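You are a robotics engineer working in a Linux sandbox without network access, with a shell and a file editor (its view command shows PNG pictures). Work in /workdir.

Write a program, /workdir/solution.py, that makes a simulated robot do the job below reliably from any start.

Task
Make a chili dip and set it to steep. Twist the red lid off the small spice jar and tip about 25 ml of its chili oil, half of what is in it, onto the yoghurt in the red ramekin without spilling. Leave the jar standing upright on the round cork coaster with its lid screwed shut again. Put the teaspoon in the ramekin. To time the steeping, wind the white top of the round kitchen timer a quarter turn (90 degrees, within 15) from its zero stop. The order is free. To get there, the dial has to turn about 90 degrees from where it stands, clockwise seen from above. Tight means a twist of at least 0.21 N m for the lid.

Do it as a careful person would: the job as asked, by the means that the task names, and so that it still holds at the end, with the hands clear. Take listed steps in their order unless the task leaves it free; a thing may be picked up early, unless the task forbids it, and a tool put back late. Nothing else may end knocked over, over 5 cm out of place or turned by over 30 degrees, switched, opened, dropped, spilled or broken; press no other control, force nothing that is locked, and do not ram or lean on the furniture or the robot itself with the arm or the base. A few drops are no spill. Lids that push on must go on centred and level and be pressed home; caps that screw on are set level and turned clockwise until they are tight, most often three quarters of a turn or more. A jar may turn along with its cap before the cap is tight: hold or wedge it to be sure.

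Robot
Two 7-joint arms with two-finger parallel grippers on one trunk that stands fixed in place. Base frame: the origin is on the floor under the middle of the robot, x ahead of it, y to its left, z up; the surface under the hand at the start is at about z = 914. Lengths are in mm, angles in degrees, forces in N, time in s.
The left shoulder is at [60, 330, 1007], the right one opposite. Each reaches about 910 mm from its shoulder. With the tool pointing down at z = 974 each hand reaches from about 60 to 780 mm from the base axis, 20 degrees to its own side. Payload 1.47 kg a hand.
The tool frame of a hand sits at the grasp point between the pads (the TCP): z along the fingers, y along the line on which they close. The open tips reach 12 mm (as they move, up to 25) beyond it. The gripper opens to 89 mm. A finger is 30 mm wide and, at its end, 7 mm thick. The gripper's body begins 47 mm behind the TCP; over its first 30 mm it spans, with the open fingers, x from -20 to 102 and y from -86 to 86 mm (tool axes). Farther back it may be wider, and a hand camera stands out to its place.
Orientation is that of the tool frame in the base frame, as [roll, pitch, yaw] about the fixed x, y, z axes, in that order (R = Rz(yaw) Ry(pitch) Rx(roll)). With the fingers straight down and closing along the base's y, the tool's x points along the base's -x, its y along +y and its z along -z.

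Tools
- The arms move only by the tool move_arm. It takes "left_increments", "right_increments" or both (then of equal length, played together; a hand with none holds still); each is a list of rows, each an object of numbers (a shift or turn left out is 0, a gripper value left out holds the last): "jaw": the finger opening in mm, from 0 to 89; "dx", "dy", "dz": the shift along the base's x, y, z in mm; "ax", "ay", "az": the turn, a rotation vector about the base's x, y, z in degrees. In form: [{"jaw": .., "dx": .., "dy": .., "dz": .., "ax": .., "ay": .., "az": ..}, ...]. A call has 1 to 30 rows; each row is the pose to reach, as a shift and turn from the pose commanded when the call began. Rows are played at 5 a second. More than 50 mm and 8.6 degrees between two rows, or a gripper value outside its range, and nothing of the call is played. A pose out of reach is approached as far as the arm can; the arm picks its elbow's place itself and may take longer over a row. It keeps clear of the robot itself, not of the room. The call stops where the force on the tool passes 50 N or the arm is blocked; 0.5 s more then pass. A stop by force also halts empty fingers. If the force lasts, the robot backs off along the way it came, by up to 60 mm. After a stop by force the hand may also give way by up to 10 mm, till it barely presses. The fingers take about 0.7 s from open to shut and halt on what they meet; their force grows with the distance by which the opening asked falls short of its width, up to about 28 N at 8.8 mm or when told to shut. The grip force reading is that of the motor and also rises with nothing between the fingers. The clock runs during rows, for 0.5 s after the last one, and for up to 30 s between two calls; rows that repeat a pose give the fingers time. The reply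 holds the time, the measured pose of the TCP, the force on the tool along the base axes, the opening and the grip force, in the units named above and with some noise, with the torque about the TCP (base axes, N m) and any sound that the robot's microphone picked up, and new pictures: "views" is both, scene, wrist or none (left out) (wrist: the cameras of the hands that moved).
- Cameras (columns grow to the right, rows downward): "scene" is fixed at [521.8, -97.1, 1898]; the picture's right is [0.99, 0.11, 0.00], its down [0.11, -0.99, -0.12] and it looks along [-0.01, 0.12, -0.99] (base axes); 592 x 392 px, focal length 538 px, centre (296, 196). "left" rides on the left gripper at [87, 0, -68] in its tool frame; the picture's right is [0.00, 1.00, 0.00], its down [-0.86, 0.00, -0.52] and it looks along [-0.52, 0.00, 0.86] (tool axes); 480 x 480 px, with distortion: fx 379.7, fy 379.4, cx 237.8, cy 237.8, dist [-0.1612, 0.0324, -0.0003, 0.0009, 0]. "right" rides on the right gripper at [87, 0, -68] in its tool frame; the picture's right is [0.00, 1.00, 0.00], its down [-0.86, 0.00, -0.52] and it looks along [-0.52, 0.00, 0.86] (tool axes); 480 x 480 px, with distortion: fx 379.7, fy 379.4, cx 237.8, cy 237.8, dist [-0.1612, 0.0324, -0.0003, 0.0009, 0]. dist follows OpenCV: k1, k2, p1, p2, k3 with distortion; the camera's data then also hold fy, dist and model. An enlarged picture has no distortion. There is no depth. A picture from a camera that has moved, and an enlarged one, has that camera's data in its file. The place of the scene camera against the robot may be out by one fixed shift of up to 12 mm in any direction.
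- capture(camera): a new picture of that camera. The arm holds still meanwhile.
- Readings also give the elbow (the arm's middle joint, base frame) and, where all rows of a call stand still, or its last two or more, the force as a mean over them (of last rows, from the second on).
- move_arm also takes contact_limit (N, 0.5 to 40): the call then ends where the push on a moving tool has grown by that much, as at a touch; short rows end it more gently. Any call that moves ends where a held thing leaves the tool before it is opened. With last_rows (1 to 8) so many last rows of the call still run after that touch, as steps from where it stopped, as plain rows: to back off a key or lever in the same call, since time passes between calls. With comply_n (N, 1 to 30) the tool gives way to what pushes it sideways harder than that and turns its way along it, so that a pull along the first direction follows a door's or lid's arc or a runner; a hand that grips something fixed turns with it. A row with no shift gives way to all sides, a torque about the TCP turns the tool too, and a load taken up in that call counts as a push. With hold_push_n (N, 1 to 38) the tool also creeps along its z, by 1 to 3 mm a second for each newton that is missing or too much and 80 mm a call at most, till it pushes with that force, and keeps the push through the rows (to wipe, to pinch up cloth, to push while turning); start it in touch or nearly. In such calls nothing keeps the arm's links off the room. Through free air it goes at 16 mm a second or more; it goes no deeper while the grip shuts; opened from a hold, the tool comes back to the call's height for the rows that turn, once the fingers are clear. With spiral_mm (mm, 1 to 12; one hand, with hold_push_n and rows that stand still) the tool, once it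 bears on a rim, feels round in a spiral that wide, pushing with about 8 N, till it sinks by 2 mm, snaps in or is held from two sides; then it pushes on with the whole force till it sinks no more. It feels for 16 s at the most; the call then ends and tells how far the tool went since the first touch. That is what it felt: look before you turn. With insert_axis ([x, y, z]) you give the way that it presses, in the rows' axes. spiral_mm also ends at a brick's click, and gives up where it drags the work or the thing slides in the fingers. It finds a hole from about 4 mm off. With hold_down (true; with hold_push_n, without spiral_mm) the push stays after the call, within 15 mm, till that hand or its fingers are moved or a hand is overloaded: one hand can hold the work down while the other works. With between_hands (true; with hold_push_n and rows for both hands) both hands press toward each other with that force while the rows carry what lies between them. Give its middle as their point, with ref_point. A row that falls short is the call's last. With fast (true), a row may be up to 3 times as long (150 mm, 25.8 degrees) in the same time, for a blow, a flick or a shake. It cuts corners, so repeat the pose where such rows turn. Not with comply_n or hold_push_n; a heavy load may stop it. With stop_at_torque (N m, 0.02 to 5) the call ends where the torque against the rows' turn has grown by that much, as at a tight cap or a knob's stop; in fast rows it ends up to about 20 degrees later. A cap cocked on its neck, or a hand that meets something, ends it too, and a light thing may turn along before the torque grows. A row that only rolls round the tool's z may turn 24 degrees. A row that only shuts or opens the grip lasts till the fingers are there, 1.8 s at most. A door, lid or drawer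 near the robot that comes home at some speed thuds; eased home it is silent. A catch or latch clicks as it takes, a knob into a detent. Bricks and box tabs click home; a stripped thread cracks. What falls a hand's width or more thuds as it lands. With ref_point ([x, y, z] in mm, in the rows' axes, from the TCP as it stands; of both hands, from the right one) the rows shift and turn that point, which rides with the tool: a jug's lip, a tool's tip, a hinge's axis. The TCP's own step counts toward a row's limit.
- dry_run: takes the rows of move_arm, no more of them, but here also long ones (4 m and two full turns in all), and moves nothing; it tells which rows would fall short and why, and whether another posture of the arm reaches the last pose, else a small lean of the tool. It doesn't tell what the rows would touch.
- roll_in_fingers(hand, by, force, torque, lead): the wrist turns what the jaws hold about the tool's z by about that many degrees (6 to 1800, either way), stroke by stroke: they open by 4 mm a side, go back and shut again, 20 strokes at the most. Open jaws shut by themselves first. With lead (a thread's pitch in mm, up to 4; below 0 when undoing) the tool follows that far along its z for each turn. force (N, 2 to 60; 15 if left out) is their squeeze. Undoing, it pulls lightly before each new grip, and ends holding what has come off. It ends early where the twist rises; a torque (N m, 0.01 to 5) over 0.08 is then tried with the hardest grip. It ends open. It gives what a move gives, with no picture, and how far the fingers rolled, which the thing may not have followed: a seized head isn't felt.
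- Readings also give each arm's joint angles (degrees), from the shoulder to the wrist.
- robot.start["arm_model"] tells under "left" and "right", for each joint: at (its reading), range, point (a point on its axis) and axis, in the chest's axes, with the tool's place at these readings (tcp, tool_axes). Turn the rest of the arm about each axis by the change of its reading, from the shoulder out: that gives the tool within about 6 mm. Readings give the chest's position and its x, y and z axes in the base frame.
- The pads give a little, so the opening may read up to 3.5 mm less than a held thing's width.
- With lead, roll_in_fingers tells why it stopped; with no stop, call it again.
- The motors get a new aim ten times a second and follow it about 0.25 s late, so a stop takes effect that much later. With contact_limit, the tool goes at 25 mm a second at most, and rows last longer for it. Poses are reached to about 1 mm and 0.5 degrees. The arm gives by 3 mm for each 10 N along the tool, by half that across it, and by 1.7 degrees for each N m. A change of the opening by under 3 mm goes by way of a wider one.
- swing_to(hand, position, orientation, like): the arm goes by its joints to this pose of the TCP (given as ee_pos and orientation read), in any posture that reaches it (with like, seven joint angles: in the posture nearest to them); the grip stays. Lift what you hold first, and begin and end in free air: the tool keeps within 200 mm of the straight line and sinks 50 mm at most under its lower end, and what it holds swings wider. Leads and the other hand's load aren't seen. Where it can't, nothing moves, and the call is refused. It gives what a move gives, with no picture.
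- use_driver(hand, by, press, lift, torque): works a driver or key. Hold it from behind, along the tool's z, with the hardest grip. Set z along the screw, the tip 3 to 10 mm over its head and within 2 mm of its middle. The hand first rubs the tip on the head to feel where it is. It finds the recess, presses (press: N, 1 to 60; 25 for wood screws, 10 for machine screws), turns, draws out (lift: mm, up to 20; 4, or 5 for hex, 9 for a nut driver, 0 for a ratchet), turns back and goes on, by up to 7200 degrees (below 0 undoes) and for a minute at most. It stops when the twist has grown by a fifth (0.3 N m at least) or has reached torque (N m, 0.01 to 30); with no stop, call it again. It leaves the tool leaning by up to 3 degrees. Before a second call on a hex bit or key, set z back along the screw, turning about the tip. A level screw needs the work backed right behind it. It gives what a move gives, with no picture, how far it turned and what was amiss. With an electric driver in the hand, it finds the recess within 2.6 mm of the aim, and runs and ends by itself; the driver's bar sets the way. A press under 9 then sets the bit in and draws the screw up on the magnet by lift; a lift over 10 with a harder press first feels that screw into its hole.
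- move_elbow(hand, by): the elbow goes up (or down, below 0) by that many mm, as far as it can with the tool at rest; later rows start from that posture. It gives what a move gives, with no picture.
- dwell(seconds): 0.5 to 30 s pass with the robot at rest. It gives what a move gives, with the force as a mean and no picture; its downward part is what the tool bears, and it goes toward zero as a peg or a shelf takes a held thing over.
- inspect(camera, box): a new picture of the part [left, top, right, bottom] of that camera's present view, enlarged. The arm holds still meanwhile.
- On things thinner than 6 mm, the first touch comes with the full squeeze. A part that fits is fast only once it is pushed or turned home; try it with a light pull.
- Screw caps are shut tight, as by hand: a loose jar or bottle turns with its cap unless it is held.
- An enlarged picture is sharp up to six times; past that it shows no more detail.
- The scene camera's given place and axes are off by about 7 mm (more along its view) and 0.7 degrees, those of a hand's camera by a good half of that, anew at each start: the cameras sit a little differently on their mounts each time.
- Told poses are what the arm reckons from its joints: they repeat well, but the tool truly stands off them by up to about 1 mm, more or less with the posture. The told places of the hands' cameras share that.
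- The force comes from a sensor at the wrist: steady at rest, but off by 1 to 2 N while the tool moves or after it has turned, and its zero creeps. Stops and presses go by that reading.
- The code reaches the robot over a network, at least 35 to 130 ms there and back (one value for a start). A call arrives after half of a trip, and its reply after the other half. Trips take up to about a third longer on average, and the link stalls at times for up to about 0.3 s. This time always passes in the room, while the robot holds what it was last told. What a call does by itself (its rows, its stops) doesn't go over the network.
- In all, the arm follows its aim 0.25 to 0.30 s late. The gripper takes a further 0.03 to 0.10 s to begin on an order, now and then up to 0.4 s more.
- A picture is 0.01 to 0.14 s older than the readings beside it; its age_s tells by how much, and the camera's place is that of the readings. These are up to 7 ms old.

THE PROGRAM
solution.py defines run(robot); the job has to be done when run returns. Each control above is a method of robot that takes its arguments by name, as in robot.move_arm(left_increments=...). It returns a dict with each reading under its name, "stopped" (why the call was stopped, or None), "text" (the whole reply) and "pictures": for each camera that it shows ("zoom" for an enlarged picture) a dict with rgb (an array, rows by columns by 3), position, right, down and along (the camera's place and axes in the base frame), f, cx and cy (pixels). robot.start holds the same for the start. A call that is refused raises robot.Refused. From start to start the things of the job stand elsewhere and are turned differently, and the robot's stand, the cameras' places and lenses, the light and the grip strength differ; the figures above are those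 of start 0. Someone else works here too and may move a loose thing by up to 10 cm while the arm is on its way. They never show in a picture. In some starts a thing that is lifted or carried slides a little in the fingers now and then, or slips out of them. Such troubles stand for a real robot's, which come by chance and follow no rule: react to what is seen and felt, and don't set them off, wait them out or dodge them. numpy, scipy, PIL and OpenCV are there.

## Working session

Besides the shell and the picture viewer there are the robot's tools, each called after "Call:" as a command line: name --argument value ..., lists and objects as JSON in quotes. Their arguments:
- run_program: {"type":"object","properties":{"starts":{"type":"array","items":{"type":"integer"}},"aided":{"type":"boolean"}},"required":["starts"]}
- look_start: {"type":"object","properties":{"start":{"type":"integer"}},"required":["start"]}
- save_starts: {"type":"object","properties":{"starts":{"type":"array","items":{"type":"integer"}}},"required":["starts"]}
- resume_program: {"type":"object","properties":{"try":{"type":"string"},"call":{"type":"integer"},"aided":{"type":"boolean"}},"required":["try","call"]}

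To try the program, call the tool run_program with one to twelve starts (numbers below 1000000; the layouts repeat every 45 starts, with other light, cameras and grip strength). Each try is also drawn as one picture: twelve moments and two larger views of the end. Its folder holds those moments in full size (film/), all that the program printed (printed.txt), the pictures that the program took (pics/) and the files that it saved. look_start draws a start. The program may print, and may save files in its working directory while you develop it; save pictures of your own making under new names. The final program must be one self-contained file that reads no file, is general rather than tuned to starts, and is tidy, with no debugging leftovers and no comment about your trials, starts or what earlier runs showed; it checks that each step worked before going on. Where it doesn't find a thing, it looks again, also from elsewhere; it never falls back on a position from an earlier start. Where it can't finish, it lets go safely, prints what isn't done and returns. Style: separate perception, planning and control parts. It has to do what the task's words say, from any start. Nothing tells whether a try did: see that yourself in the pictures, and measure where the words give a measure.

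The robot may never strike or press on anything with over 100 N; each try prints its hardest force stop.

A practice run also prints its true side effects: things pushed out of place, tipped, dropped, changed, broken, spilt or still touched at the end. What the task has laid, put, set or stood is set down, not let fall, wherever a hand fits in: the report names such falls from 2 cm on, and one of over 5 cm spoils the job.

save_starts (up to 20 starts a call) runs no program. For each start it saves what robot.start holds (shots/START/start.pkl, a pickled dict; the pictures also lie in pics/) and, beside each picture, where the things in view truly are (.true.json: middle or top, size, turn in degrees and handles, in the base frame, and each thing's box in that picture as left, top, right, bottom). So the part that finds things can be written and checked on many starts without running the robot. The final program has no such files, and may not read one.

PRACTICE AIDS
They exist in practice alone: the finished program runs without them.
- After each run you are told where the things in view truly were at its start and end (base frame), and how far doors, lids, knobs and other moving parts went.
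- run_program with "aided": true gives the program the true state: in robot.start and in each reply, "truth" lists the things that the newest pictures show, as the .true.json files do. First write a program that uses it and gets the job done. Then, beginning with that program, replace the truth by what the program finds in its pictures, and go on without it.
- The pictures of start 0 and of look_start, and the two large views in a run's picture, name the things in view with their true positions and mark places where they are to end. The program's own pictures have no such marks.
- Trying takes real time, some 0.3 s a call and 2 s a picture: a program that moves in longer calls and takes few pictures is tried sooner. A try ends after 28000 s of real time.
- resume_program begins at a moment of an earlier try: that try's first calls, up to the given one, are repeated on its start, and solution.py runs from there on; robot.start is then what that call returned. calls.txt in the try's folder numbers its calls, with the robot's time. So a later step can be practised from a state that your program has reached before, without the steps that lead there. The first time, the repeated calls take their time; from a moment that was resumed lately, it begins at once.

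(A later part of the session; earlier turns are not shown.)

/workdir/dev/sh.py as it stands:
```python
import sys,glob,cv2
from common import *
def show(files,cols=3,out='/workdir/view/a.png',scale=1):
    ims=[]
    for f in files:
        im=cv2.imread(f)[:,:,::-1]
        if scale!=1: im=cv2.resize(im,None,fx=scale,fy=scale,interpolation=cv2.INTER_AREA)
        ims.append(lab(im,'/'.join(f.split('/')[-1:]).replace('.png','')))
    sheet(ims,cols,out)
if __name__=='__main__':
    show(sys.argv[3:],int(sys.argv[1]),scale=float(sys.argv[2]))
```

```bash
cd /workdir && sed -n 330,720p src/p6_task.py
```

```text
    def reach_for_lid(self):
        """Bring the open lid hand round the lid."""
        arm, grip = self.lid_arm, lid_grip(self.foot, HANDOVER_YAW)
        if np.linalg.norm(arm.aim.to_base(PAD_TIPS) - self.foot - LID_MIDDLE * UP) < 15.0:
            arm.open(58.0)
            return
        arm.travel(grip.shifted(45 * UP), 70.0)
        if arm.feel(grip, 6.0):
            raise Trouble("the lid hand met something at the lid")

    def grip_lid_squarely(self, yaw):
        """Grip the lid from that side and give way to the force along the closing line, so
        that the wrist comes onto the lid's axis."""
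        arm = self.lid_arm
        self.reach_for_lid()
        arm.swing_round(lid_grip(self.foot, yaw))
        arm.settle()
        before = arm.steady_force()
        arm.shut_on("lid", 2 * LID_RADIUS)
        for _ in range(4):
            push = (arm.steady_force() - before) @ arm.aim.R[:, 1]
            if abs(push) < 1.0:
                break
            arm.move(arm.aim.shifted(GIVE_PER_NEWTON * push * arm.aim.R[:, 1]))
        self.felt_offset += at_height(arm.aim.p - self.foot, 0.0)

    def take_lid_off(self):
        arm = self.lid_arm
        self.grip_lid_squarely(HANDOVER_YAW)
        for _ in range(3):
            self.grip_lid_squarely(HANDOVER_YAW - 90.0)
            self.tight = False
            arm.follow(spiral(arm.aim, -THREAD_TURN, THREAD_LEAD))
            seat = arm.aim
            if not arm.feel(seat.shifted(25 * UP), 7.0, 2.5):
                arm.hold("lid", Pose(self.foot + (25.0 + LID_RISE) * UP, np.eye(3)))
                self.lid_on, self.jar_arm.load.name = False, "open jar"
                return
            arm.move(seat)
        raise Trouble("the lid did not come off")

    def lid_offset(self):
        """How far the held lid seems to be from where its thread begins."""
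        arm = self.lid_arm
        return arm.pose.to_base(arm.load.pose.p) - self.foot - LID_RISE * UP

    def press_lid(self, yaw):
        """Lower the lid toward the neck and press on it; returns the side on which it bears."""
        arm = self.lid_arm
        seat = Pose.placing(arm.load.pose.p, self.foot + LID_RISE * UP, tool_axes(yaw))
        arm.move(seat.shifted(22 * UP))
        arm.settle()
        unloaded = arm.torque
        arm.feel(seat, 4.0, 1.5)
        arm.play([arm.aim] * 12, hold_push_n=6.0)
        return heading(yaw_of(np.cross(UP, arm.torque - unloaded)))

    def seat_lid(self):
        """Put the lid over the neck. While it bears on the rim, try farther to that side."""
        arm, yaw, rim = self.lid_arm, HANDOVER_YAW - 90.0 + THREAD_TURN, LID_ON_RIM
        arm.travel(lid_grip(self.foot + 100 * UP, yaw))
        arm.check_grip(HELD_LID)
        for shift in (3.0, 2.5, 2.5, 2.0, 2.0, 1.5):
            bearing, offset = self.press_lid(yaw), self.lid_offset()
            if offset[2] < rim - LID_ON_RIM / 2:
                self.felt_offset += offset / 2
                self.lid_on, self.jar_arm.load.name, arm.load = True, "jar", None
                return
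            rim = max(rim, offset[2])
            arm.rise(12.0)
            self.felt_offset += shift * bearing
        raise Trouble("the lid did not go over the jar's neck")

    def twist(self):
        """The torque with which the lid hand turns clockwise."""
        self.rig.wait(0.7)
        return -self.lid_arm.torque @ self.lid_arm.aim.R[:, 2]

    def tighten_lid(self):
        """Turn the lid, stroke by stroke, until it takes the full twist; returns the angle."""
        arm, turned = self.lid_arm, 0.0
        for _ in range(3):
            self.grip_lid_squarely(HANDOVER_YAW + 90.0)
            winding = arm.winding
            stopped = arm.play(spiral(arm.aim, 145.0, THREAD_LEAD, 5.0), stop_at_torque=0.2)
            for _ in range(8 if stopped else 0):
                if self.twist() > TIGHT_TWIST:
                    return turned + winding - arm.winding
                arm.follow(spiral(arm.aim, 4.0, THREAD_LEAD, 2.0))
            turned += winding - arm.winding
        raise Trouble("the lid did not get tight")

    # ---------------------------------------------------------------- the oil

    def read_level(self):
        place = self.counter.places[RAMEKIN]
        view = self.jar_arm.look_closely(place.p + 35 * UP, 62.0)
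        seen = self.counter.note_near(RAMEKIN, view)
        if not seen or level_distance(seen.p, place.p) > 8.0:
            raise Trouble("the ramekin is not where it was")
        return fill_height(view, seen)

    def tip(self, yaw, tilt):
        """Tip the jar slowly to that tilt, let the oil run, and come back. The ramekin is
        hidden behind the jar meanwhile, unless it has been moved."""
        arm, ramekin, watching = self.jar_arm, self.counter.places[RAMEKIN], self.jar_arm.aim
        tipping = [pour_pose(ramekin, yaw, angle, arm.load.pose)
                   for angle in np.linspace(66.0, tilt, 20)]
        arm.move(tipping[0], 8.0)
        try:
            seen = self.counter.note(RAMEKIN, [arm.look()])
            if seen and level_distance(seen.p, ramekin.p) > 12.0:
                raise Trouble("the ramekin is not under the jar")
            arm.follow(tipping)
            self.rig.wait(7.0)
            self.tilt = tilt
            arm.follow(tipping[::-2])
            self.rig.wait(1.0)
        finally:
            arm.move(tipping[0], 4.0)
            arm.move(watching, 8.0)

    # ---------------------------------------------------------------- the steps

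    def open(self):
        for thing in (RAMEKIN, COASTER):
            self.counter.place_of(thing)
        self.present()
        self.take_lid_off()

    def pour(self):
        """Tip the jar a little farther each time, until the level has risen far enough."""
        arm, counter = self.jar_arm, self.counter
        if not arm.holds("open jar"):
            raise Trouble("there is no open jar to pour from")
        self.lid_arm.travel(LID_REST)
        if arm.aim.is_near(STATION, 10.0, 5.0):
            arm.move(STATION_GATE, 8.0)
        _, pose = self.approach(
            RAMEKIN, lambda ramekin: pour_options(ramekin, arm.load, counter.obstacles(RAMEKIN)),
            above(0))
        if self.tilt is None:
            self.yoghurt_level = self.read_level()
            self.tip(pose.yaw, FIRST_TILT)
        while True:
            missing = OIL_WANTED - OIL_PER_MM * (self.read_level() - self.yoghurt_level)
            if missing < 2.5:
                return
            if self.tilt >= LAST_TILT:
                raise Trouble("too little oil shows in the ramekin")
            self.tip(pose.yaw, min(LAST_TILT, self.tilt + min(5.0, missing / OIL_PER_DEGREE)))

    def shut(self):
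        """Screw the lid on. One that went on badly before is first taken off again."""
        arm = self.lid_arm
        if self.tight:
            return
        self.present()
        if self.lid_on:
            self.take_lid_off()
        if not arm.holds("lid"):
            raise Trouble("the lid is no longer in the hand")
        self.seat_lid()
        arm.follow(spiral(arm.aim, 190.0, axis_point=self.foot), hold_push_n=5.0,
                   stop_at_torque=0.3)
        if self.tighten_lid() < 30.0:
            raise Trouble("the lid is tight too soon to sit level")
        self.tight = True

    def stand_on_coaster(self):
        arm, counter = self.lid_arm, self.counter
        if not arm.holds("jar"):
            self.hand_back()
        _, goal = self.approach(
            COASTER,
            lambda coaster: resting_options(arm.name, arm.load, coaster.p + COASTER_TOP * UP,
                                            counter.obstacles(COASTER)),
            [lambda coaster, pose: counter.clear_look(arm, coaster.p, 60.0, pose.R)] + above(25))
        self.set_down(arm, goal)
        counter.places[JAR] = Pose(counter.places[COASTER].p + COASTER_TOP * UP, np.eye(3))
        arm.open(89.0)
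        if self.lid_on and not counter.look_again(JAR, arm):
            counter.look_round(JAR, arm)
        park(arm)
        if (counter.search(JAR, LYING_JAR) is not JAR
                or level_distance(counter.places[JAR].p, counter.place_of(COASTER).p) > 22.0):
            raise Trouble("the jar does not stand on the coaster")


# ======================================================================================
# The job: the teaspoon
# ======================================================================================

class SpoonWork(Work):
    def __init__(self, rig, counter):
        super().__init__(rig, counter)
        self.cornered = False

    def pick_up(self):
        """Pinch the spoon with the fingertips just clear of the counter."""
        counter = self.counter
        arm, grip = self.approach(
            SPOON,
            lambda spoon: spoon_options(spoon, counter.obstacles(SPOON), self.rig.free_hands,
                                        self.cornered),
            above(130, 40))
        width = spoon_width(counter.places[SPOON].to_local(grip.p)[0])
        touched = arm.feel(grip.shifted(12 * UP), 4.0) or arm.feel(grip.shifted(-5 * UP), 3.0, 1.0)
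        self.cornered = touched and arm.aim.p[2] > grip.p[2] + 5.0
        if self.cornered or not touched:
            raise Trouble("the fingertips did not find the counter beside the teaspoon")
        arm.move(arm.aim.shifted((0.6 + fingertip(width) - fingertip(arm.opening)) * UP))
        arm.shut_on("teaspoon", width, 6.0)
        arm.hold("teaspoon", counter.places.pop(SPOON))
        return arm

    def is_in_ramekin(self, arm):
        """Whether the handle shows over the rim, and no spoon lies on the counter there."""
        counter = self.counter
        for winding in (80.0, 120.0, 45.0):
            middle = counter.place_of(RAMEKIN).p + RAMEKIN_TOP * UP
            axes = tool_axes(yaw_for(arm.name, middle, winding))
            arm.travel(counter.clear_look(arm, middle, 100.0, axes), 89.0)
            view = arm.look()
            ramekin = counter.note_near(RAMEKIN, view) or counter.places[RAMEKIN]
            if counter.note(SPOON, [view]):
                return False
            if handle_over_rim(view, ramekin):
                return True
        return False

    def lower_into_ramekin(self, arm):
        counter = self.counter
        _, goal = self.approach(
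            RAMEKIN,
            lambda ramekin: spoon_rest_options(arm.name, arm.winding, ramekin, arm.load,
                                               counter.obstacles(RAMEKIN)),
            [lambda ramekin, pose: counter.clear_look(arm, ramekin.p + 40 * UP, 55.0,
                                                      tool_axes(pose.yaw))] + above(50))
        arm.feel(goal.shifted(-5 * UP), 1.5, 2.0)
        arm.open(20.0)
        arm.move(arm.aim.advanced(-35.0), 8.0)
        arm.open(89.0)

    def put_in_ramekin(self):
        """A spoon that is neither in a hand nor on the counter is looked for in the ramekin."""
        holders = [arm for arm in self.rig.arms.values() if arm.holds("teaspoon")]
        if holders or self.counter.search(SPOON):
            arm = holders[0] if holders else self.pick_up()
            if not is_handy(arm.load.pose):
                self.put_aside(arm)
                arm = self.pick_up()
            self.lower_into_ramekin(arm)
        else:
            arm = self.rig.free_arm_near(self.counter.place_of(RAMEKIN).p)
        done = self.is_in_ramekin(arm)
        park(arm)
        if not done:
            raise Trouble("the teaspoon is not in the ramekin")


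# ======================================================================================
# The job: the timer
# ======================================================================================

DIAL_WANTED, DIAL_TOLERANCE, DIAL_SLACK = 93.0, 7.0, 3.0


class TimerWork(Work):
    """A timer under a plant's leaves is slid out to be wound, and slid back afterwards."""

    def __init__(self, rig, counter):
        super().__init__(rig, counter)
        self.dial, self.home = 0.0, None

    def slide_to(self, spot):
        """Carry the timer by its dial just clear of the counter, without turning it."""
        counter = self.counter
        arm, grip = self.approach(
            TIMER,
            lambda timer: sliding_options(timer, spot, counter.obstacles(TIMER),
                                          self.rig.free_hands),
            behind(110, 35))
        self.grasp(arm, grip, "dial", 2 * TIMER_RADIUS)
        arm.hold("timer", counter.places[TIMER])
        goal = grip.shifted(spot - counter.places[TIMER].p)
        try:
            arm.move(grip.shifted(SLIDING_LIFT * UP), 3.0)
            arm.feel(goal.shifted(SLIDING_LIFT * UP), 5.0, 10.0)
        finally:
            arm.feel(Pose(at_height(arm.aim.p, goal.p[2] - 5.0), goal.R), 3.0, 1.5)
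            counter.places[TIMER] = counter.places[TIMER].shifted(at_height(arm.aim.p - grip.p, 0))
            arm.open(80.0)
            arm.move(within_reach(arm.name, arm.aim.advanced(-110.0)), 10.0)
        seen = counter.look_again(TIMER, arm)
        park(arm)
        if not seen or level_distance(seen.p, spot) > 18.0:
            raise Trouble("the timer is not where it was to be slid")

    def read_dial(self, arm):
        """Look round the timer for its index mark, and read the dial there."""
        timer = self.counter.place_of(TIMER)
        for pose in dial_looks(arm.name, timer, self.rig.crown):
            if not arm.can_reach(pose):
                continue
            arm.travel(pose, 89.0)
            view = arm.look_closely(timer.p + DIAL_FOOT * UP, 55.0)
            seen = self.counter.note(TIMER, [view])
            mark = index_mark(view, seen) if seen else None
            if mark is not None:
                return dial_reading(view, seen, mark, self.dial)
        print("The dial could not be read; its turn is reckoned from the wrist's.")
        return self.dial

    def turn_dial(self, angle):
        """Turn the top while pressing down on it, so that the base stays where it is."""
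        counter = self.counter
        arm, grip = self.approach(
            TIMER,
            lambda timer: dial_options(timer, counter.obstacles(TIMER), self.rig.free_hands, angle),
            above(95, 28))
        self.grasp(arm, grip, "dial", 2 * TIMER_RADIUS)
        arm.play([arm.aim] * 10, hold_push_n=12.0)
        yaw = arm.aim.yaw
        arm.play(spiral(arm.aim, angle, step=4.0), hold_push_n=12.0, stop_at_torque=0.5)
        self.dial += wrap(yaw - arm.aim.yaw)
        arm.move(arm.aim.shifted(3 * UP))
        arm.open(89.0)
        arm.rise(35.0)
        return arm

    def wind(self):
        timer = self.counter.place_of(TIMER)
        if leaves_round(timer.p, 86.0, self.rig.crown) > 30.0:
            self.home = self.home or timer
            self.slide_to(open_spot(timer, self.counter.obstacles(TIMER)))
        if abs(DIAL_WANTED - self.dial) > DIAL_TOLERANCE:
            angle = DIAL_WANTED - self.dial
            arm = self.turn_dial(angle + math.copysign(DIAL_SLACK, angle))
        else:
            arm = self.rig.free_arm_near(timer.p)
        self.dial = self.read_dial(arm)
        park(arm)
        if abs(DIAL_WANTED - self.dial) > DIAL_TOLERANCE:
            raise Trouble(f"the dial stands at {self.dial:.0f} degrees")

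    def put_back(self):
        """It stops a little short of its old place, to which the tips of the leaves hang down."""
        if self.home:
            away = unit(at_height(self.home.p - self.rig.crown.middle, 0.0))
            self.slide_to(self.home.p + 27.0 * away)


# ======================================================================================
# The job as a whole
# ======================================================================================

def attempt(work, step, tries=4):
    """Try a step until it succeeds; each step goes on from wherever it broke off."""
    for count in range(tries + 1):
        try:
            if count > 0:
                work.withdraw()
            if count < tries:
                step()
                return True
        except (Trouble, work.rig.robot.Refused) as trouble:
            print(f"Trouble: {trouble}")
    return False


def run(robot):
    rig = Rig(robot)
    counter = Counter(rig)
    jar, spoon, timer = (kind(rig, counter) for kind in (JarWork, SpoonWork, TimerWork))
    if not attempt(jar, counter.survey):
        print("Not done: anything, because the counter could not be looked over")
        return
    steps = [("opening the jar", jar, jar.open),
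             ("pouring the oil", jar, jar.pour),
             ("screwing the lid on", jar, jar.shut),
             ("standing the jar on the coaster", jar, jar.stand_on_coaster),
             ("letting go of the jar and its lid", jar, jar.free_hands),
             ("putting the teaspoon in the ramekin", spoon, spoon.put_in_ramekin),
             ("letting go of the teaspoon", spoon, spoon.free_hands),
             ("winding the timer", timer, timer.wind),
             ("putting the timer back", timer, timer.put_back)]
    undone = [name for name, work, step in steps if not attempt(work, step)]
    print("Not done: " + "; ".join(undone) if undone else "The chili dip is steeping.")
```

```bash
cd /workdir && cat dev/log.py dev/ed.py dev/hd.py dev/common.py dev/lg.sh dev/pk.py dev/t25.py dev/sm.py; ls dev runs | head -200
```

```text
# ---- development logging (not part of the final program)
import pickle as _pk, traceback as _tb, time as _tm
np.set_printoptions(precision=1, suppress=True, linewidth=250)
_EVERY = False; _L = open('log.txt', 'w'); _J = {}
def _log(*a): print(*a, file=_L, flush=True)
def _fmt(x):
    if isinstance(x, Pose): return f"P{x.p}y{x.yaw:.0f}s{x.swing[:2]}" if x.R[2,2] < 0.7 else f"P{x.p}y{yaw_of(x.R[:,0]):.0f}z{x.R[:,2]*57.3}"
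    if isinstance(x, (Thing, Arm)): return x.name
    if isinstance(x, Option): return f"opt({x.cost:.0f} {_fmt(x.pose)} w{winding_of(x.hand,x.pose):.0f} m{reach_margin(x.hand,x.pose):.0f})"
    if isinstance(x, list) and x and isinstance(x[0], (tuple, View)): return '.'
    if isinstance(x, (tuple, list)): return '(' + ','.join(_fmt(v) for v in x[:4]) + ')'
    if isinstance(x, (float, np.floating)): return f"{x:.2f}"
    if isinstance(x, (View, Work, Counter)) or callable(x): return '.'
    return str(x)[:80].replace('\n',' ')
class _Robot:
    def __init__(s, r): s.r, s.n, s.last, s.start, s.Refused = r, 0, r.start, r.start, r.Refused
    def __getattr__(s, name):
        f = getattr(s.r, name)
        def call(**kw):
            rep = f(**kw); s.n += 1
            if 'left_ee_pos' in rep: s.last = rep
            extra = [x[:160] for x in rep['text'].split('\n') if not x.startswith(('t:', 'left_', 'right_', 'chest', 'every row', 'left joints', 'right joints', 'taken', 'picture'))]
            if name == 'move_arm':
                h = 'left' if 'left_increments' in kw else 'right'; o = {k: v for k, v in kw.items() if 'incre' not in k}
                _log(f"   {s.n} t{rep['t']:.0f} {h[0]} n{len(kw[h+'_increments'])} {o or ''} p{rep[h+'_ee_pos']} o{rep[h+'_orientation']} F{rep[h+'_ft_force']} T{rep[h+'_ft_torque']} w{rep[h+'_gripper_width']} j7 {rep[h+'_joint angles'][6]}", *extra)
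            elif name == 'dry_run':
                if extra: _log(f"   {s.n} dry", *extra)
            elif name == 'dwell':
                if kw['seconds'] > 0.5: _log(f"   {s.n} dwell LF{rep['left_ft_force']} LT{rep['left_ft_torque']} RF{rep['right_ft_force']} RT{rep['right_ft_torque']}", *extra)
            else:
                _log(f"   {s.n} {name} {kw['camera']} t{s.last['t']:.0f}")
                _J.setdefault('shots', {})[s.n] = dict(name=name, camera=kw['camera'], truth=rep.get('truth') or [], last={k: v for k, v in s.last.items() if k not in ('pictures', 'text', 'truth')}, loads={a.name: a.load and (a.load.name, a.load.pose.p, a.load.pose.R) for a in _J['rig'].arms.values()})
            if name != 'dry_run':
                j = _J.get('rig'); T = rep.get('truth') or []
                if name in ('move_arm', 'dwell'):
                    T = []
                    if name == 'move_arm' and rep.get('truth') is not None or name == 'move_arm' and 'truth' in s.start:
                        P = Pose(np.array(rep[h + '_ee_pos']), Rotation.from_euler('xyz', rep[h + '_orientation'], degrees=True).as_matrix())
                        d = j.crown.depth(P.to_base(hand_points(rep[h + '_gripper_width'])))
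                        if d > 0:
                            _log(f"      in leaves {d:.0f}"); T = s.r.capture(camera='scene').get('truth') or []; s.n += 1; _J.setdefault('shots', {})[s.n] = None
                for t in T:
                    c = np.array(t['centre']); old = _J.setdefault('at', {}).get(t['name']); held = False
                    for arm in j.arms.values():
                        P = Pose(np.array(s.last[arm.name + '_ee_pos']), Rotation.from_euler('xyz', s.last[arm.name + '_orientation'], degrees=True).as_matrix())
                        loc = P.to_local(c)
                        if arm.load and t['name'].split()[-1] == arm.load.name.split()[-1]:
                            exp = arm.load.pose.to_base([0, 0, {'spice jar': 50, 'lid': 94, 'teaspoon': 7, 'kitchen timer': 17}[t['name']]]); et = angle_between(P.carrying(arm.load.pose).R[:, 2], UP)
                            _log(f"      {'SLID' if np.linalg.norm(loc - exp) > 2.5 or abs(t.get('tilt') - et) > 2 else 'held'} {t['name']} in {arm.name} off {loc - exp} tilt {t.get('tilt')} expected {et:.0f}"); held = True
                        elif arm.load and t['name'] == 'lid' and arm.load.name == 'jar': held = True
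                    if old is not None and not held and np.linalg.norm(old - c) > 2.5 and 'grass' not in t['name'] and t['name'] != 'dial': _log(f"      MOVED {t['name']} {old} -> {c} tilt {t.get('tilt')}")
                    if t['name'] == 'dial' and t.get('now'): _log(f"      dial {t['now']}")
                    if t['name'] == 'kitchen timer' and abs(wrap(t['yaw'] - _J.setdefault('tyaw', t['yaw']))) > 1: _log("      timer yaw", wrap(t['yaw'] - _J['tyaw']))
                    if 'grass' in t['name'] and abs(t.get('now', 0) - _J.setdefault('lv', {}).get(str(t.get('axis')), 0)) > 4: _log(f"      leaves {t['now']}"); _J['lv'][str(t.get('axis'))] = t.get('now', 0)
                    if 'vase' in t['name'] and t.get('tilt'): _log('      VASE tilt', t['tilt'])
                    _J['at'][t['name']] = c
            return rep
        return call
def _wrap(owner, name, loud=False):
    f = getattr(owner, name) if owner else globals()[name]
    static = owner and isinstance(owner.__dict__[name], staticmethod)
    def g(*a, **k):
        head = f"{name}({', '.join(_fmt(x) for x in a if _fmt(x) != '.')})"
        if loud: _log('>', head)
        try: r = f(*a, **k)
        except Exception as e:
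            if e is not _J.get('err'): _log('!', name, repr(e))
            _J['err'] = e; raise
        if r is not None or not loud: _log('<', name if loud or name in _QUIET else head, '=', _fmt(r))
        return r
    if owner: setattr(owner, name, staticmethod(g) if static else g)
    else: globals()[name] = g
_QUIET = ('choose', 'twist', 'read_level', 'lid_offset')
for _c in (Work, JarWork, SpoonWork, TimerWork):
    for _n, _f in list(_c.__dict__.items()):
        if not _n.startswith('_') and (callable(_f) or isinstance(_f, staticmethod)): _wrap(_c, _n, _n not in _QUIET)
for _n in ('note', 'note_near', 'clear_look'): _wrap(Counter, _n)
for _n in ('look_round', 'tour'): _wrap(Counter, _n, True)
for _n in ('handle_over_rim', 'index_mark', 'dial_reading', 'calibrate_mounts', 'open_spot'): _wrap(None, _n)
_rh = refit_held
def refit_held(thing, view, tool, held):
    r = _rh(thing, view, tool, held); _log('< refit_held', thing.name, held.p, '->', r and r.p); return r
_ri = Rig.__init__
def _ri2(s, r): _ri(s, r); _J['rig'] = s
Rig.__init__ = _ri2
_ci = Counter.__init__
def _ci2(s, r): _ci(s, r); _J['counter'] = s
Counter.__init__ = _ci2
_run = run
def run(robot):
    r = _Robot(robot); t0 = _tm.process_time()
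    try: _run(r)
    except Exception:
        _log(_tb.format_exc()); print('CRASH', _tb.format_exc().split(chr(10))[-2][:150])
    _pk.dump(dict(shots=_J.get('shots'), optics={a.name: (a.mount, a.tint) for a in _J['rig'].arms.values()}, clutter=_J['counter'].clutter, crown=(_J['rig'].crown.planes, _J['rig'].crown.middle)), open('dev.pkl', 'wb'))
    print('sim time', r.last['t'], 'calls', r.n, 'cpu', round(_tm.process_time() - t0))
def sub(path,old,new,count=1):
    path='/workdir/'+path; s=open(path).read(); assert old in s,(path,old); open(path,'w').write(s.replace(old,new) if count==0 else s.replace(old,new,count))
def between(path,start,end,new):
    path='/workdir/'+path; s=open(path).read(); a=s.index(start); b=s.index(end,a+1) if end else len(s); open(path,'w').write(s[:a]+new+s[b:])
# in-hand data: (run, n, view, truth dict, last readings)
from common import *
import re
def shots(run,G):
    D=pickle.load(open(run+'/dev.pkl','rb'))
    files=sorted(f for f in glob.glob(run+'/pics/*.png') if not os.path.basename(f).startswith('000'))
    out=[]
    for f,(n,s) in zip(files,sorted(D['shots'].items())):
        if s is None: continue
        m,t=D['optics'][s['camera']]
        v=G['View'](lp(f),s['camera'],m,t); v.file=f
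        out.append((n,v,{t['name']:t for t in s['truth']},s['last'],s))
    return out
def pose_of(G,last,h):
    from scipy.spatial.transform import Rotation
    return G['Pose'](np.array(last[h+'_ee_pos']),Rotation.from_euler('xyz',last[h+'_orientation'],degrees=True).as_matrix())
import pickle, json, glob, os, numpy as np, cv2
def starts(): return sorted(int(os.path.basename(p)) for p in glob.glob('/workdir/shots/*') if os.path.exists(p+'/start.pkl'))
def load(s): return pickle.load(open(f'/workdir/shots/{s}/start.pkl','rb'))
def truth(s):
    T={}
    for c in ['scene','left','right']:
        for t in json.load(open(f'/workdir/shots/{s}/pics/000_{c}.true.json'))['things']:
            T.setdefault(t['name'],t)
    return T
def sheet(ims,cols,path):
    h=max(i.shape[0] for i in ims); w=max(i.shape[1] for i in ims)
    rows=(len(ims)+cols-1)//cols
    o=np.zeros((rows*h,cols*w,3),np.uint8)
    for k,i in enumerate(ims):
        if i.ndim==2: i=np.dstack([i]*3)
        o[k//cols*h:k//cols*h+i.shape[0],k%cols*w:k%cols*w+i.shape[1]]=i
    cv2.imwrite(path,o[:,:,::-1])
def lab(im,t):
    im=np.ascontiguousarray(im).copy(); cv2.putText(im,str(t),(4,18),0,0.6,(0,0,0),3);cv2.putText(im,str(t),(4,18),0,0.6,(255,255,0),1); return im
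def lp(path):
    path=path.replace('.png','')
    p=json.load(open(path+'.json'))
    for k in ['position','right','down','along','dist']:
        if k in p: p[k]=np.array(p[k],float)
    p['rgb']=np.ascontiguousarray(cv2.imread(path+'.png')[:,:,::-1]); return p
def src(*names):
    g={}
    for n in names:
        for f in sorted(glob.glob(f'/workdir/src/{n}*.py')): exec(compile(open(f).read(),f,'exec'),g)
    return g
def runviews(run,G,mounts=None):
    V=[]
    for f in sorted(glob.glob(run+'/pics/*.png')):
        cam=f.split('_')[-1][:-4]
        v=G['View'](lp(f),cam,None if mounts is None else mounts.get(cam)); v.file=f; V.append(v)
    return V
#!/bin/bash
# lg.sh run from to [width]
awk -v a="$2" -v b="$3" 'index($0,a){f=1} f&&b!=""&&index($0,b){exit} f' /workdir/runs/$1/log.txt | sed 's/stopped in row \([0-9]*\) ([a-z ]*): \(.\{0,30\}\).*/STOP\1 \2/; s/ j7 [-0-9.]*//; s/ T\[[^]]*\]//; s/y0z\[ 0.   0.  57.3\]//; s/z\[ 0.   0.  57.3\]//; s/  */ /g' | cut -c1-${4:-170}
# show pictures by my call number: pk.py run:n run:n ...
import sys
from hd import *
from sh import show
def fileof(run,n):
    run='/workdir/runs/'+run; D=pickle.load(open(run+'/dev.pkl','rb'))
    files=sorted(f for f in glob.glob(run+'/pics/*.png') if not os.path.basename(f).startswith('000'))
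    return files[sorted(D['shots']).index(n)]
if __name__=='__main__':
    a=sys.argv[1:]; cols=int(a[0]); sc=float(a[1])
    show([fileof(x.split(':')[0],int(n)) for x in a[2:] for n in x.split(':')[1].split(',')],cols,scale=sc)
from hd import *
G={}; exec(''.join(open(f).read() for f in sorted(glob.glob('/workdir/src/p*.py'))),G); globals().update({k:v for k,v in G.items() if not k.startswith('__')})
for run,ns in {'023_start24':(91,103),'023_start32':(87,99),'023_start37':(87,99),'023_start39':(91,103)}.items():
    for n,v,T,last,s in shots('/workdir/runs/'+run,G):
        if n in ns:
            P=pose_of(G,last,'right'); nm,p,R=s['loads']['right']; L=Load(nm,Pose(p,R),None)
            w=View(v.picture,'right',None,v.tint,[P.to_base(x) for x in parts_in_sight(last['right_gripper_width'],L)]); w.position,w.axes=v.position,v.axes
            r=find(RAMEKIN,[w]); print(run,n,r and r.p)
import sys,glob,re
for d in sorted(glob.glob(f'/workdir/runs/{sys.argv[1]}*'),key=lambda d:int(d.split('start')[1])):
    L=open(d+'/log.txt').read().split('\n'); print('==',d.split('/')[-1]); last=None; lv=[]; step=''; tw=None
    for l in L:
        if l.startswith('> ') and not l.startswith(('> shut_on','> grasp','> grip_lid','> approach','> reach_for')): step=l[2:].split('(')[0]
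        if 'read_level =' in l or l.startswith('> tip('): lv.append(l.split()[-1].rstrip(')'))
        if 'twist =' in l: tw=l.split()[-1]
        if l.startswith('< tighten_lid'): print('   levels',*lv,'twist',tw,'turned',l.split()[-1])
        if 'SLID' in l:
            v=[float(x) for x in re.findall(r'-?\d+\.?\d*',l)]; key=l.split('off')[0]
            if max(abs(a) for a in v[:3])<4 and abs(v[3]-v[4])<6: continue
            if last and last[0]==key and max(abs(a-b) for a,b in zip(v[:3],last[1][:3]))<2 and abs(v[3]-v[4]-last[1][3]+last[1][4])<3: continue
            last=(key,v)
        elif 'MOVED' in l:
            if 'lid' in l.split('[')[0] or step in ('stand_on_coaster','set_down','is_in_ramekin') and re.search(r'(spice jar|teaspoon) \[.* (99\d|1\d\d\d)\.\] ->',l): continue
        elif l.startswith('!'):
            if last==l.split(' ',2)[2]: continue
            last=l.split(' ',2)[2]
        elif 'in leaves' in l: continue
        elif 'spiral_mm' in l: l=l[:12]+l[l.index('j7')+9:]
        elif ' dry ' in l or '  leaves' in l or 'VASE' in l or 'timer yaw' in l and abs(float(l.split()[-1]))>8: pass
        elif 'lid_offset =' in l: pass
        elif 'dial_reading' in l: l='dial read '+l.split()[-1]
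        elif 'stopped in' in l and 'force on the tool changed' not in l and 'torque grew' not in l: l=l[:22]+l[l.index('stopped in'):]
        else: continue
        print('  ',step[:12],l.strip()[:150])
dev:
a1.py
a2.py
build.sh
common.py
ctl0.py
e1.py
e2.py
e24.py
e25.py
e3.py
e4.py
e5.py
e6.py
e7.py
e8.py
e9.py
ed.py
hd.py
lg.sh
lib0.py
log.py
mk.sh
pk.py
sh.py
sl.py
sm.py
t1.py
t10.py
t11.py
t12.py
t13.py
t14.py
t15.py
t16.py
t17.py
t18.py
t19.py
t2.py
t25.py
t3.py
t4.py
t5.py
t6.py
t7.py
t8.py
t9.py
vol.py

runs:
004_start43
006_start0
007_start0
008_start0
009_start0
010_start0
011_start0
012_start0
013_start39
013_start43
013_start9
014_start0
015_start0
016_start0
017_start1
017_start20
017_start25
017_start39
017_start4
017_start43
017_start8
017_start9
018_start1
018_start10
018_start11
018_start12
018_start13
018_start14
018_start20
018_start3
018_start43
018_start5
018_start6
018_start7
019_start10
019_start13
019_start20
019_start3
019_start43
019_start6
020_start3
021_start3
022_start16
022_start3
022_start39
022_start43
023_start24
023_start32
023_start37
023_start39
024_start11
024_start18
024_start19
024_start25
024_start26
024_start30
024_start35
024_start36
024_start38
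024_start4
024_start41
024_start9
025_start9
026_start9
027_start41
028_start41
```

```bash
cd /workdir && dev/lg.sh 024_start9 "> open" "> stand_on" 190 | grep -v "dwell\|in leaves" | head -150; cd dev && python3 pk.py 4 0.6 024_start9:99,111,123,152,190 024_start41:112,117 023_start37:124
```

```text
> open()
> present()
> fetch_standing()
> approach(jar, (.,.))
< choose = (left,opt(0 P[ 379.4 205.7 1023. ]y74s[0. 0.] w95 m262))
 44 t92 l n10 p[379.0, 205.5, 1098.4] o[-180.0, -0.2, -106.3] F[0.3, -0.6, -0.3] w88.8
 46 capture left t93
< note(timer) = P[566.4 426.5 914. ]
< note_near(timer) = P[566.4 426.5 914. ]
< note(jar) = P[379.2 206.2 914. ]
< note_near(jar) = P[379.2 206.2 914. ]
 47 t94 l n2 p[379.1, 205.7, 1098.5] o[-180.0, -0.2, -106.3] F[0.1, -0.5, -0.5] w74.7
 48 t97 l n10 {'contact_limit': 6.0} p[379.3, 205.7, 1051.1] o[-180.0, -0.2, -106.3] F[-0.1, -0.2, 0.1] w74.7
 50 capture left t98
< note(timer) = None
< note_near(timer) = P[566.4 426.5 914. ]
< note(jar) = P[379. 206.2 914. ]
< note_near(jar) = P[379. 206.2 914. ]
< approach = (left,P[ 379. 206.2 1023. ]y74s[0. 0.])
> grasp(left, P[ 379. 206.2 1023. ]y74s[0. 0.], jar's lid, 39.00)
 51 t100 l n6 {'contact_limit': 6.0} p[379.0, 205.9, 1022.7] o[-180.0, -0.2, -106.3] F[-0.2, 0.2, 0.2] w74.7
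 52 t102 l n3 p[379.0, 205.9, 1022.6] o[-180.0, -0.2, -106.3] F[0.4, 0.0, 0.2] w38.9
 53 t106 l n19 p[502.5, 39.1, 1169.1] o[180.0, -0.2, -97.8] F[0.0, 0.1, -1.7] w38.9
 55 t112 r n20 p[400.0, -79.9, 1160.0] o[179.9, 45.0, 171.8] F[0.0, 0.3, -0.1] w88.8
 56 t114 r n8 p[430.6, 50.4, 1105.2] o[64.7, 90.0, 57.0] F[0.1, -0.1, -0.3] w88.8
> grasp(right, P[ 500. 40. 1105.]y-8s[ -0. -90.], jar, 42.00)
 57 t118 r n15 {'contact_limit': 6.0} p[500.6, 39.4, 1104.1] o[-108.1, 90.0, -116.1] F[0.0, 0.6, 0.0] w88.8
 58 t119 r n3 p[500.3, 39.6, 1105.1] o[73.4, 90.0, 65.5] F[-0.1, -0.1, 0.4] w42.2
 59 t121 l n2 p[502.9, 39.4, 1168.7] o[180.0, -0.2, -97.8] F[0.1, -0.1, -0.2] w59.9
 61 capture right t122
 held spice jar in right off [-0.4 -0.1 -0.3] tilt 0 expected 0
< refit_held jar [45. 0. 3.] -> [45.4 -0. 1.1]
> take_lid_off()
> grip_lid_squarely(82.00)
> reach_for_lid()
 62 t123 l n2 p[503.0, 39.4, 1168.7] o[180.0, -0.2, -97.8] F[0.3, -0.1, -0.3] w58.1
 63 t124 l n2 p[503.9, 39.0, 1168.6] o[180.0, -0.2, -97.8] F[0.1, 0.0, -0.2] w58.1
 66 t128 l n3 p[503.4, 39.1, 1168.8] o[179.9, -0.2, -97.8] F[-1.1, 0.1, 0.1] w38.9
> grip_lid_squarely(-8.00)
> reach_for_lid()
 68 t130 l n2 p[503.4, 39.1, 1168.8] o[179.9, -0.2, -97.8] F[-0.1, 0.2, -0.1] w58.1
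 69 t134 l n15 p[503.1, 39.2, 1168.9] o[-180.0, -0.1, 172.1] F[0.1, 0.7, 0.0] w58.1
 72 t138 l n3 p[503.3, 39.7, 1169.1] o[179.9, -0.1, 172.1] F[0.2, 1.4, 0.2] w38.9
 74 t140 l n1 p[503.3, 39.7, 1169.1] o[179.9, -0.1, 172.1] F[0.0, 1.2, 0.1] w38.9
 76 t142 l n1 p[503.3, 39.7, 1169.1] o[179.9, -0.1, 172.1] F[-0.2, 1.2, -0.1] w38.9
 78 t148 l n24 p[502.9, 39.8, 1172.3] o[179.9, 0.1, 96.8] F[0.2, -0.3, -0.2] w38.9
 79 t151 l n10 {'contact_limit': 7.0} p[502.8, 40.1, 1197.0] o[179.9, 0.1, 96.7] F[-0.3, 0.1, -0.1] w38.9
> pour()
 80 t155 l n16 p[340.4, 329.9, 1099.5] o[179.8, 0.0, 70.2] F[-0.3, -0.2, 0.1] w38.9
 81 t160 r n21 p[399.2, -79.8, 1159.7] o[179.8, 45.0, 172.0] F[-0.1, 0.0, -1.5] w42.2
> approach(ramekin, (.))
< choose = (right,opt(0 P[ 635.1 -55. 1060.5]y-15s[ -0. -35.] w40 m118))
 83 t165 r n21 p[635.6, -55.3, 1060.2] o[179.8, 35.2, 165.1] F[0.2, 0.1, -1.3] w41.1
 85 capture right t166
 held spice jar in right off [0.6 0.7 0.5] tilt 55 expected 55
 held lid in left off [-0.3 -0. -0.4] tilt 0 expected 0
< note(ramekin) = P[642.9 -57.4 914. ]
< note_near(ramekin) = P[642.9 -57.4 914. ]
< approach = (right,P[ 635.4 -55.4 1060.5]y-15s[ -0. -35.])
 87 capture right t167
 held spice jar in right off [0.6 0.7 0.5] tilt 55 expected 55
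 held lid in left off [-0.4 0. -0.4] tilt 0 expected 0
 88 inspect right t167
 held spice jar in right off [0.6 0.7 0.5] tilt 55 expected 55
 held lid in left off [-0.4 0. -0.4] tilt 0 expected 0
< note(ramekin) = P[643.2 -57.4 914. ]
< note_near(ramekin) = P[643.2 -57.4 914. ]
< read_level = 17.40
> tip(-14.89, 81.00)
 89 t170 r n12 p[580.3, -40.9, 985.8] o[180.0, 24.1, 165.0] F[-0.1, -0.2, -1.7] w41.1
 91 capture right t171
 held spice jar in right off [0.4 0.5 0.3] tilt 66 expected 66
 held lid in left off [-0.3 -0. -0.4] tilt 0 expected 0
< note(ramekin) = None
 92 t176 r n20 p[581.5, -41.4, 990.7] o[180.0, 9.2, 165.2] F[0.0, 0.3, -1.3] w41.1
 94 t186 r n10 p[580.1, -41.3, 986.1] o[180.0, 23.1, 165.2] F[-0.2, 0.0, -2.0] w41.1
 96 t188 r n1 p[580.2, -41.0, 985.3] o[179.8, 23.9, 165.1] F[0.1, 0.0, -1.9] w41.1
 97 t192 r n12 p[635.0, -55.3, 1061.0] o[180.0, 35.1, 165.3] F[-0.1, -0.1, -1.7] w41.1
 99 capture right t193
 SLID spice jar in right off [3.5 0.5 3.7] tilt 53 expected 55
 held lid in left off [-0.4 0. -0.4] tilt 0 expected 0
 100 inspect right t193
 SLID spice jar in right off [3.5 0.5 3.7] tilt 53 expected 55
 held lid in left off [-0.4 0. -0.4] tilt 0 expected 0
< note(ramekin) = P[643.1 -57.2 914. ]
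< note_near(ramekin) = P[643.1 -57.2 914. ]
< read_level = 21.40
> tip(-14.89, 84.33)
 101 t196 r n12 p[580.0, -40.1, 986.0] o[179.9, 23.9, 165.0] F[0.3, 0.1, -1.3] w41.1
 103 capture right t197
 SLID spice jar in right off [5.6 0. 5.6] tilt 62 expected 66
 held lid in left off [-0.3 -0. -0.4] tilt 0 expected 0
< note(ramekin) = None
 104 t202 r n20 p[582.2, -41.3, 991.9] o[-179.9, 5.6, 165.2] F[-0.6, 0.0, -1.8] w41.1
 106 t212 r n10 p[580.0, -40.6, 986.2] o[179.8, 23.1, 165.1] F[0.2, 0.3, -1.8] w41.1
 108 t214 r n1 p[580.5, -40.8, 985.7] o[-179.7, 24.1, 165.2] F[0.3, -0.2, -1.5] w41.1
 109 t217 r n12 p[635.3, -55.0, 1060.1] o[179.9, 35.0, 165.1] F[-0.4, 0.1, -1.6] w41.1
 111 capture right t218
 SLID spice jar in right off [8.1 0.1 7.5] tilt 49 expected 55
 held lid in left off [-0.3 -0. -0.3] tilt 0 expected 0
 112 inspect right t218
 SLID spice jar in right off [8.1 0.1 7.5] tilt 49 expected 55
 held lid in left off [-0.3 -0. -0.3] tilt 0 expected 0
< note(ramekin) = None
< note_near(ramekin) = P[643.1 -57.2 914. ]
< read_level = 21.40
> tip(-14.89, 87.50)
 113 t222 r n12 p[580.1, -40.1, 985.9] o[179.9, 24.1, 165.0] F[-0.2, -0.1, -1.0] w41.1
 115 capture right t222
 SLID spice jar in right off [8.3 0.5 8.6] tilt 60 expected 66
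 held lid in left off [-0.4 0. -0.4] tilt 0 expected 0
< note(ramekin) = None
 116 t227 r n20 p[582.5, -40.8, 993.5] o[-180.0, 2.5, 165.2] F[0.1, 0.1, -1.7] w41.1
 118 t237 r n10 p[579.8, -40.5, 986.4] o[179.8, 22.7, 165.0] F[-0.3, 0.1, -1.8] w41.1
 120 t240 r n1 p[579.7, -40.6, 985.6] o[179.9, 23.9, 165.1] F[-0.2, 0.4, -1.4] w41.1
 121 t243 r n12 p[635.8, -55.5, 1060.4] o[179.8, 35.0, 165.1] F[0.2, 0.0, -1.4] w41.1
 123 capture right t244
 SLID spice jar in right off [8.2 0.2 7.6] tilt 49 expected 55
 held lid in left off [-0.3 -0. -0.4] tilt 0 expected 0
 124 inspect right t244
 SLID spice jar in right off [8.2 0.2 7.6] tilt 49 expected 55
 held lid in left off [-0.3 -0. -0.4] tilt 0 expected 0
< note(ramekin) = None
< note_near(ramekin) = P[643.1 -57.2 914. ]
< read_level = 22.40
! pour Trouble('too little oil shows in the ramekin')
> withdraw()
> pour()
 125 t245 l n1 p[340.0, 330.1, 1099.7] o[179.8, 0.0, 70.2] F[0.1, -0.2, 0.2] w38.9
> approach(ramekin, (.))
< choose = (right,opt(0 P[ 635.6 -55.2 1060.5]y-15s[ -0. -35.] w40 m117))
 127 t246 r n1 p[635.6, -55.3, 1060.4] o[179.8, 35.0, 165.1] F[0.0, 0.1, -1.6] w41.1
 129 capture right t247
 SLID spice jar in right off [8.1 0.2 7.5] tilt 49 expected 55
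 held lid in left off [-0.3 -0. -0.4] tilt 0 expected 0
< note(ramekin) = P[643.3 -57.3 914. ]
< note_near(ramekin) = P[643.3 -57.3 914. ]
< approach = (right,P[ 635.8 -55.3 1060.5]y-15s[ -0. -35.])
 131 capture right t248
 SLID spice jar in right off [8.1 0.1 7.5] tilt 49 expected 55
 held lid in left off [-0.3 -0. -0.4] tilt 0 expected 0
 132 inspect right t248
 SLID spice jar in right off [8.1 0.1 7.5] tilt 49 expected 55
 held lid in left off [-0.3 -0. -0.4] tilt 0 expected 0
< note(ramekin) = None
< note_near(ramekin) = P[643.3 -57.3 914. ]
< read_level = 22.15
! pour Trouble('too little oil shows in the ramekin')
> withdraw()
> pour()
```

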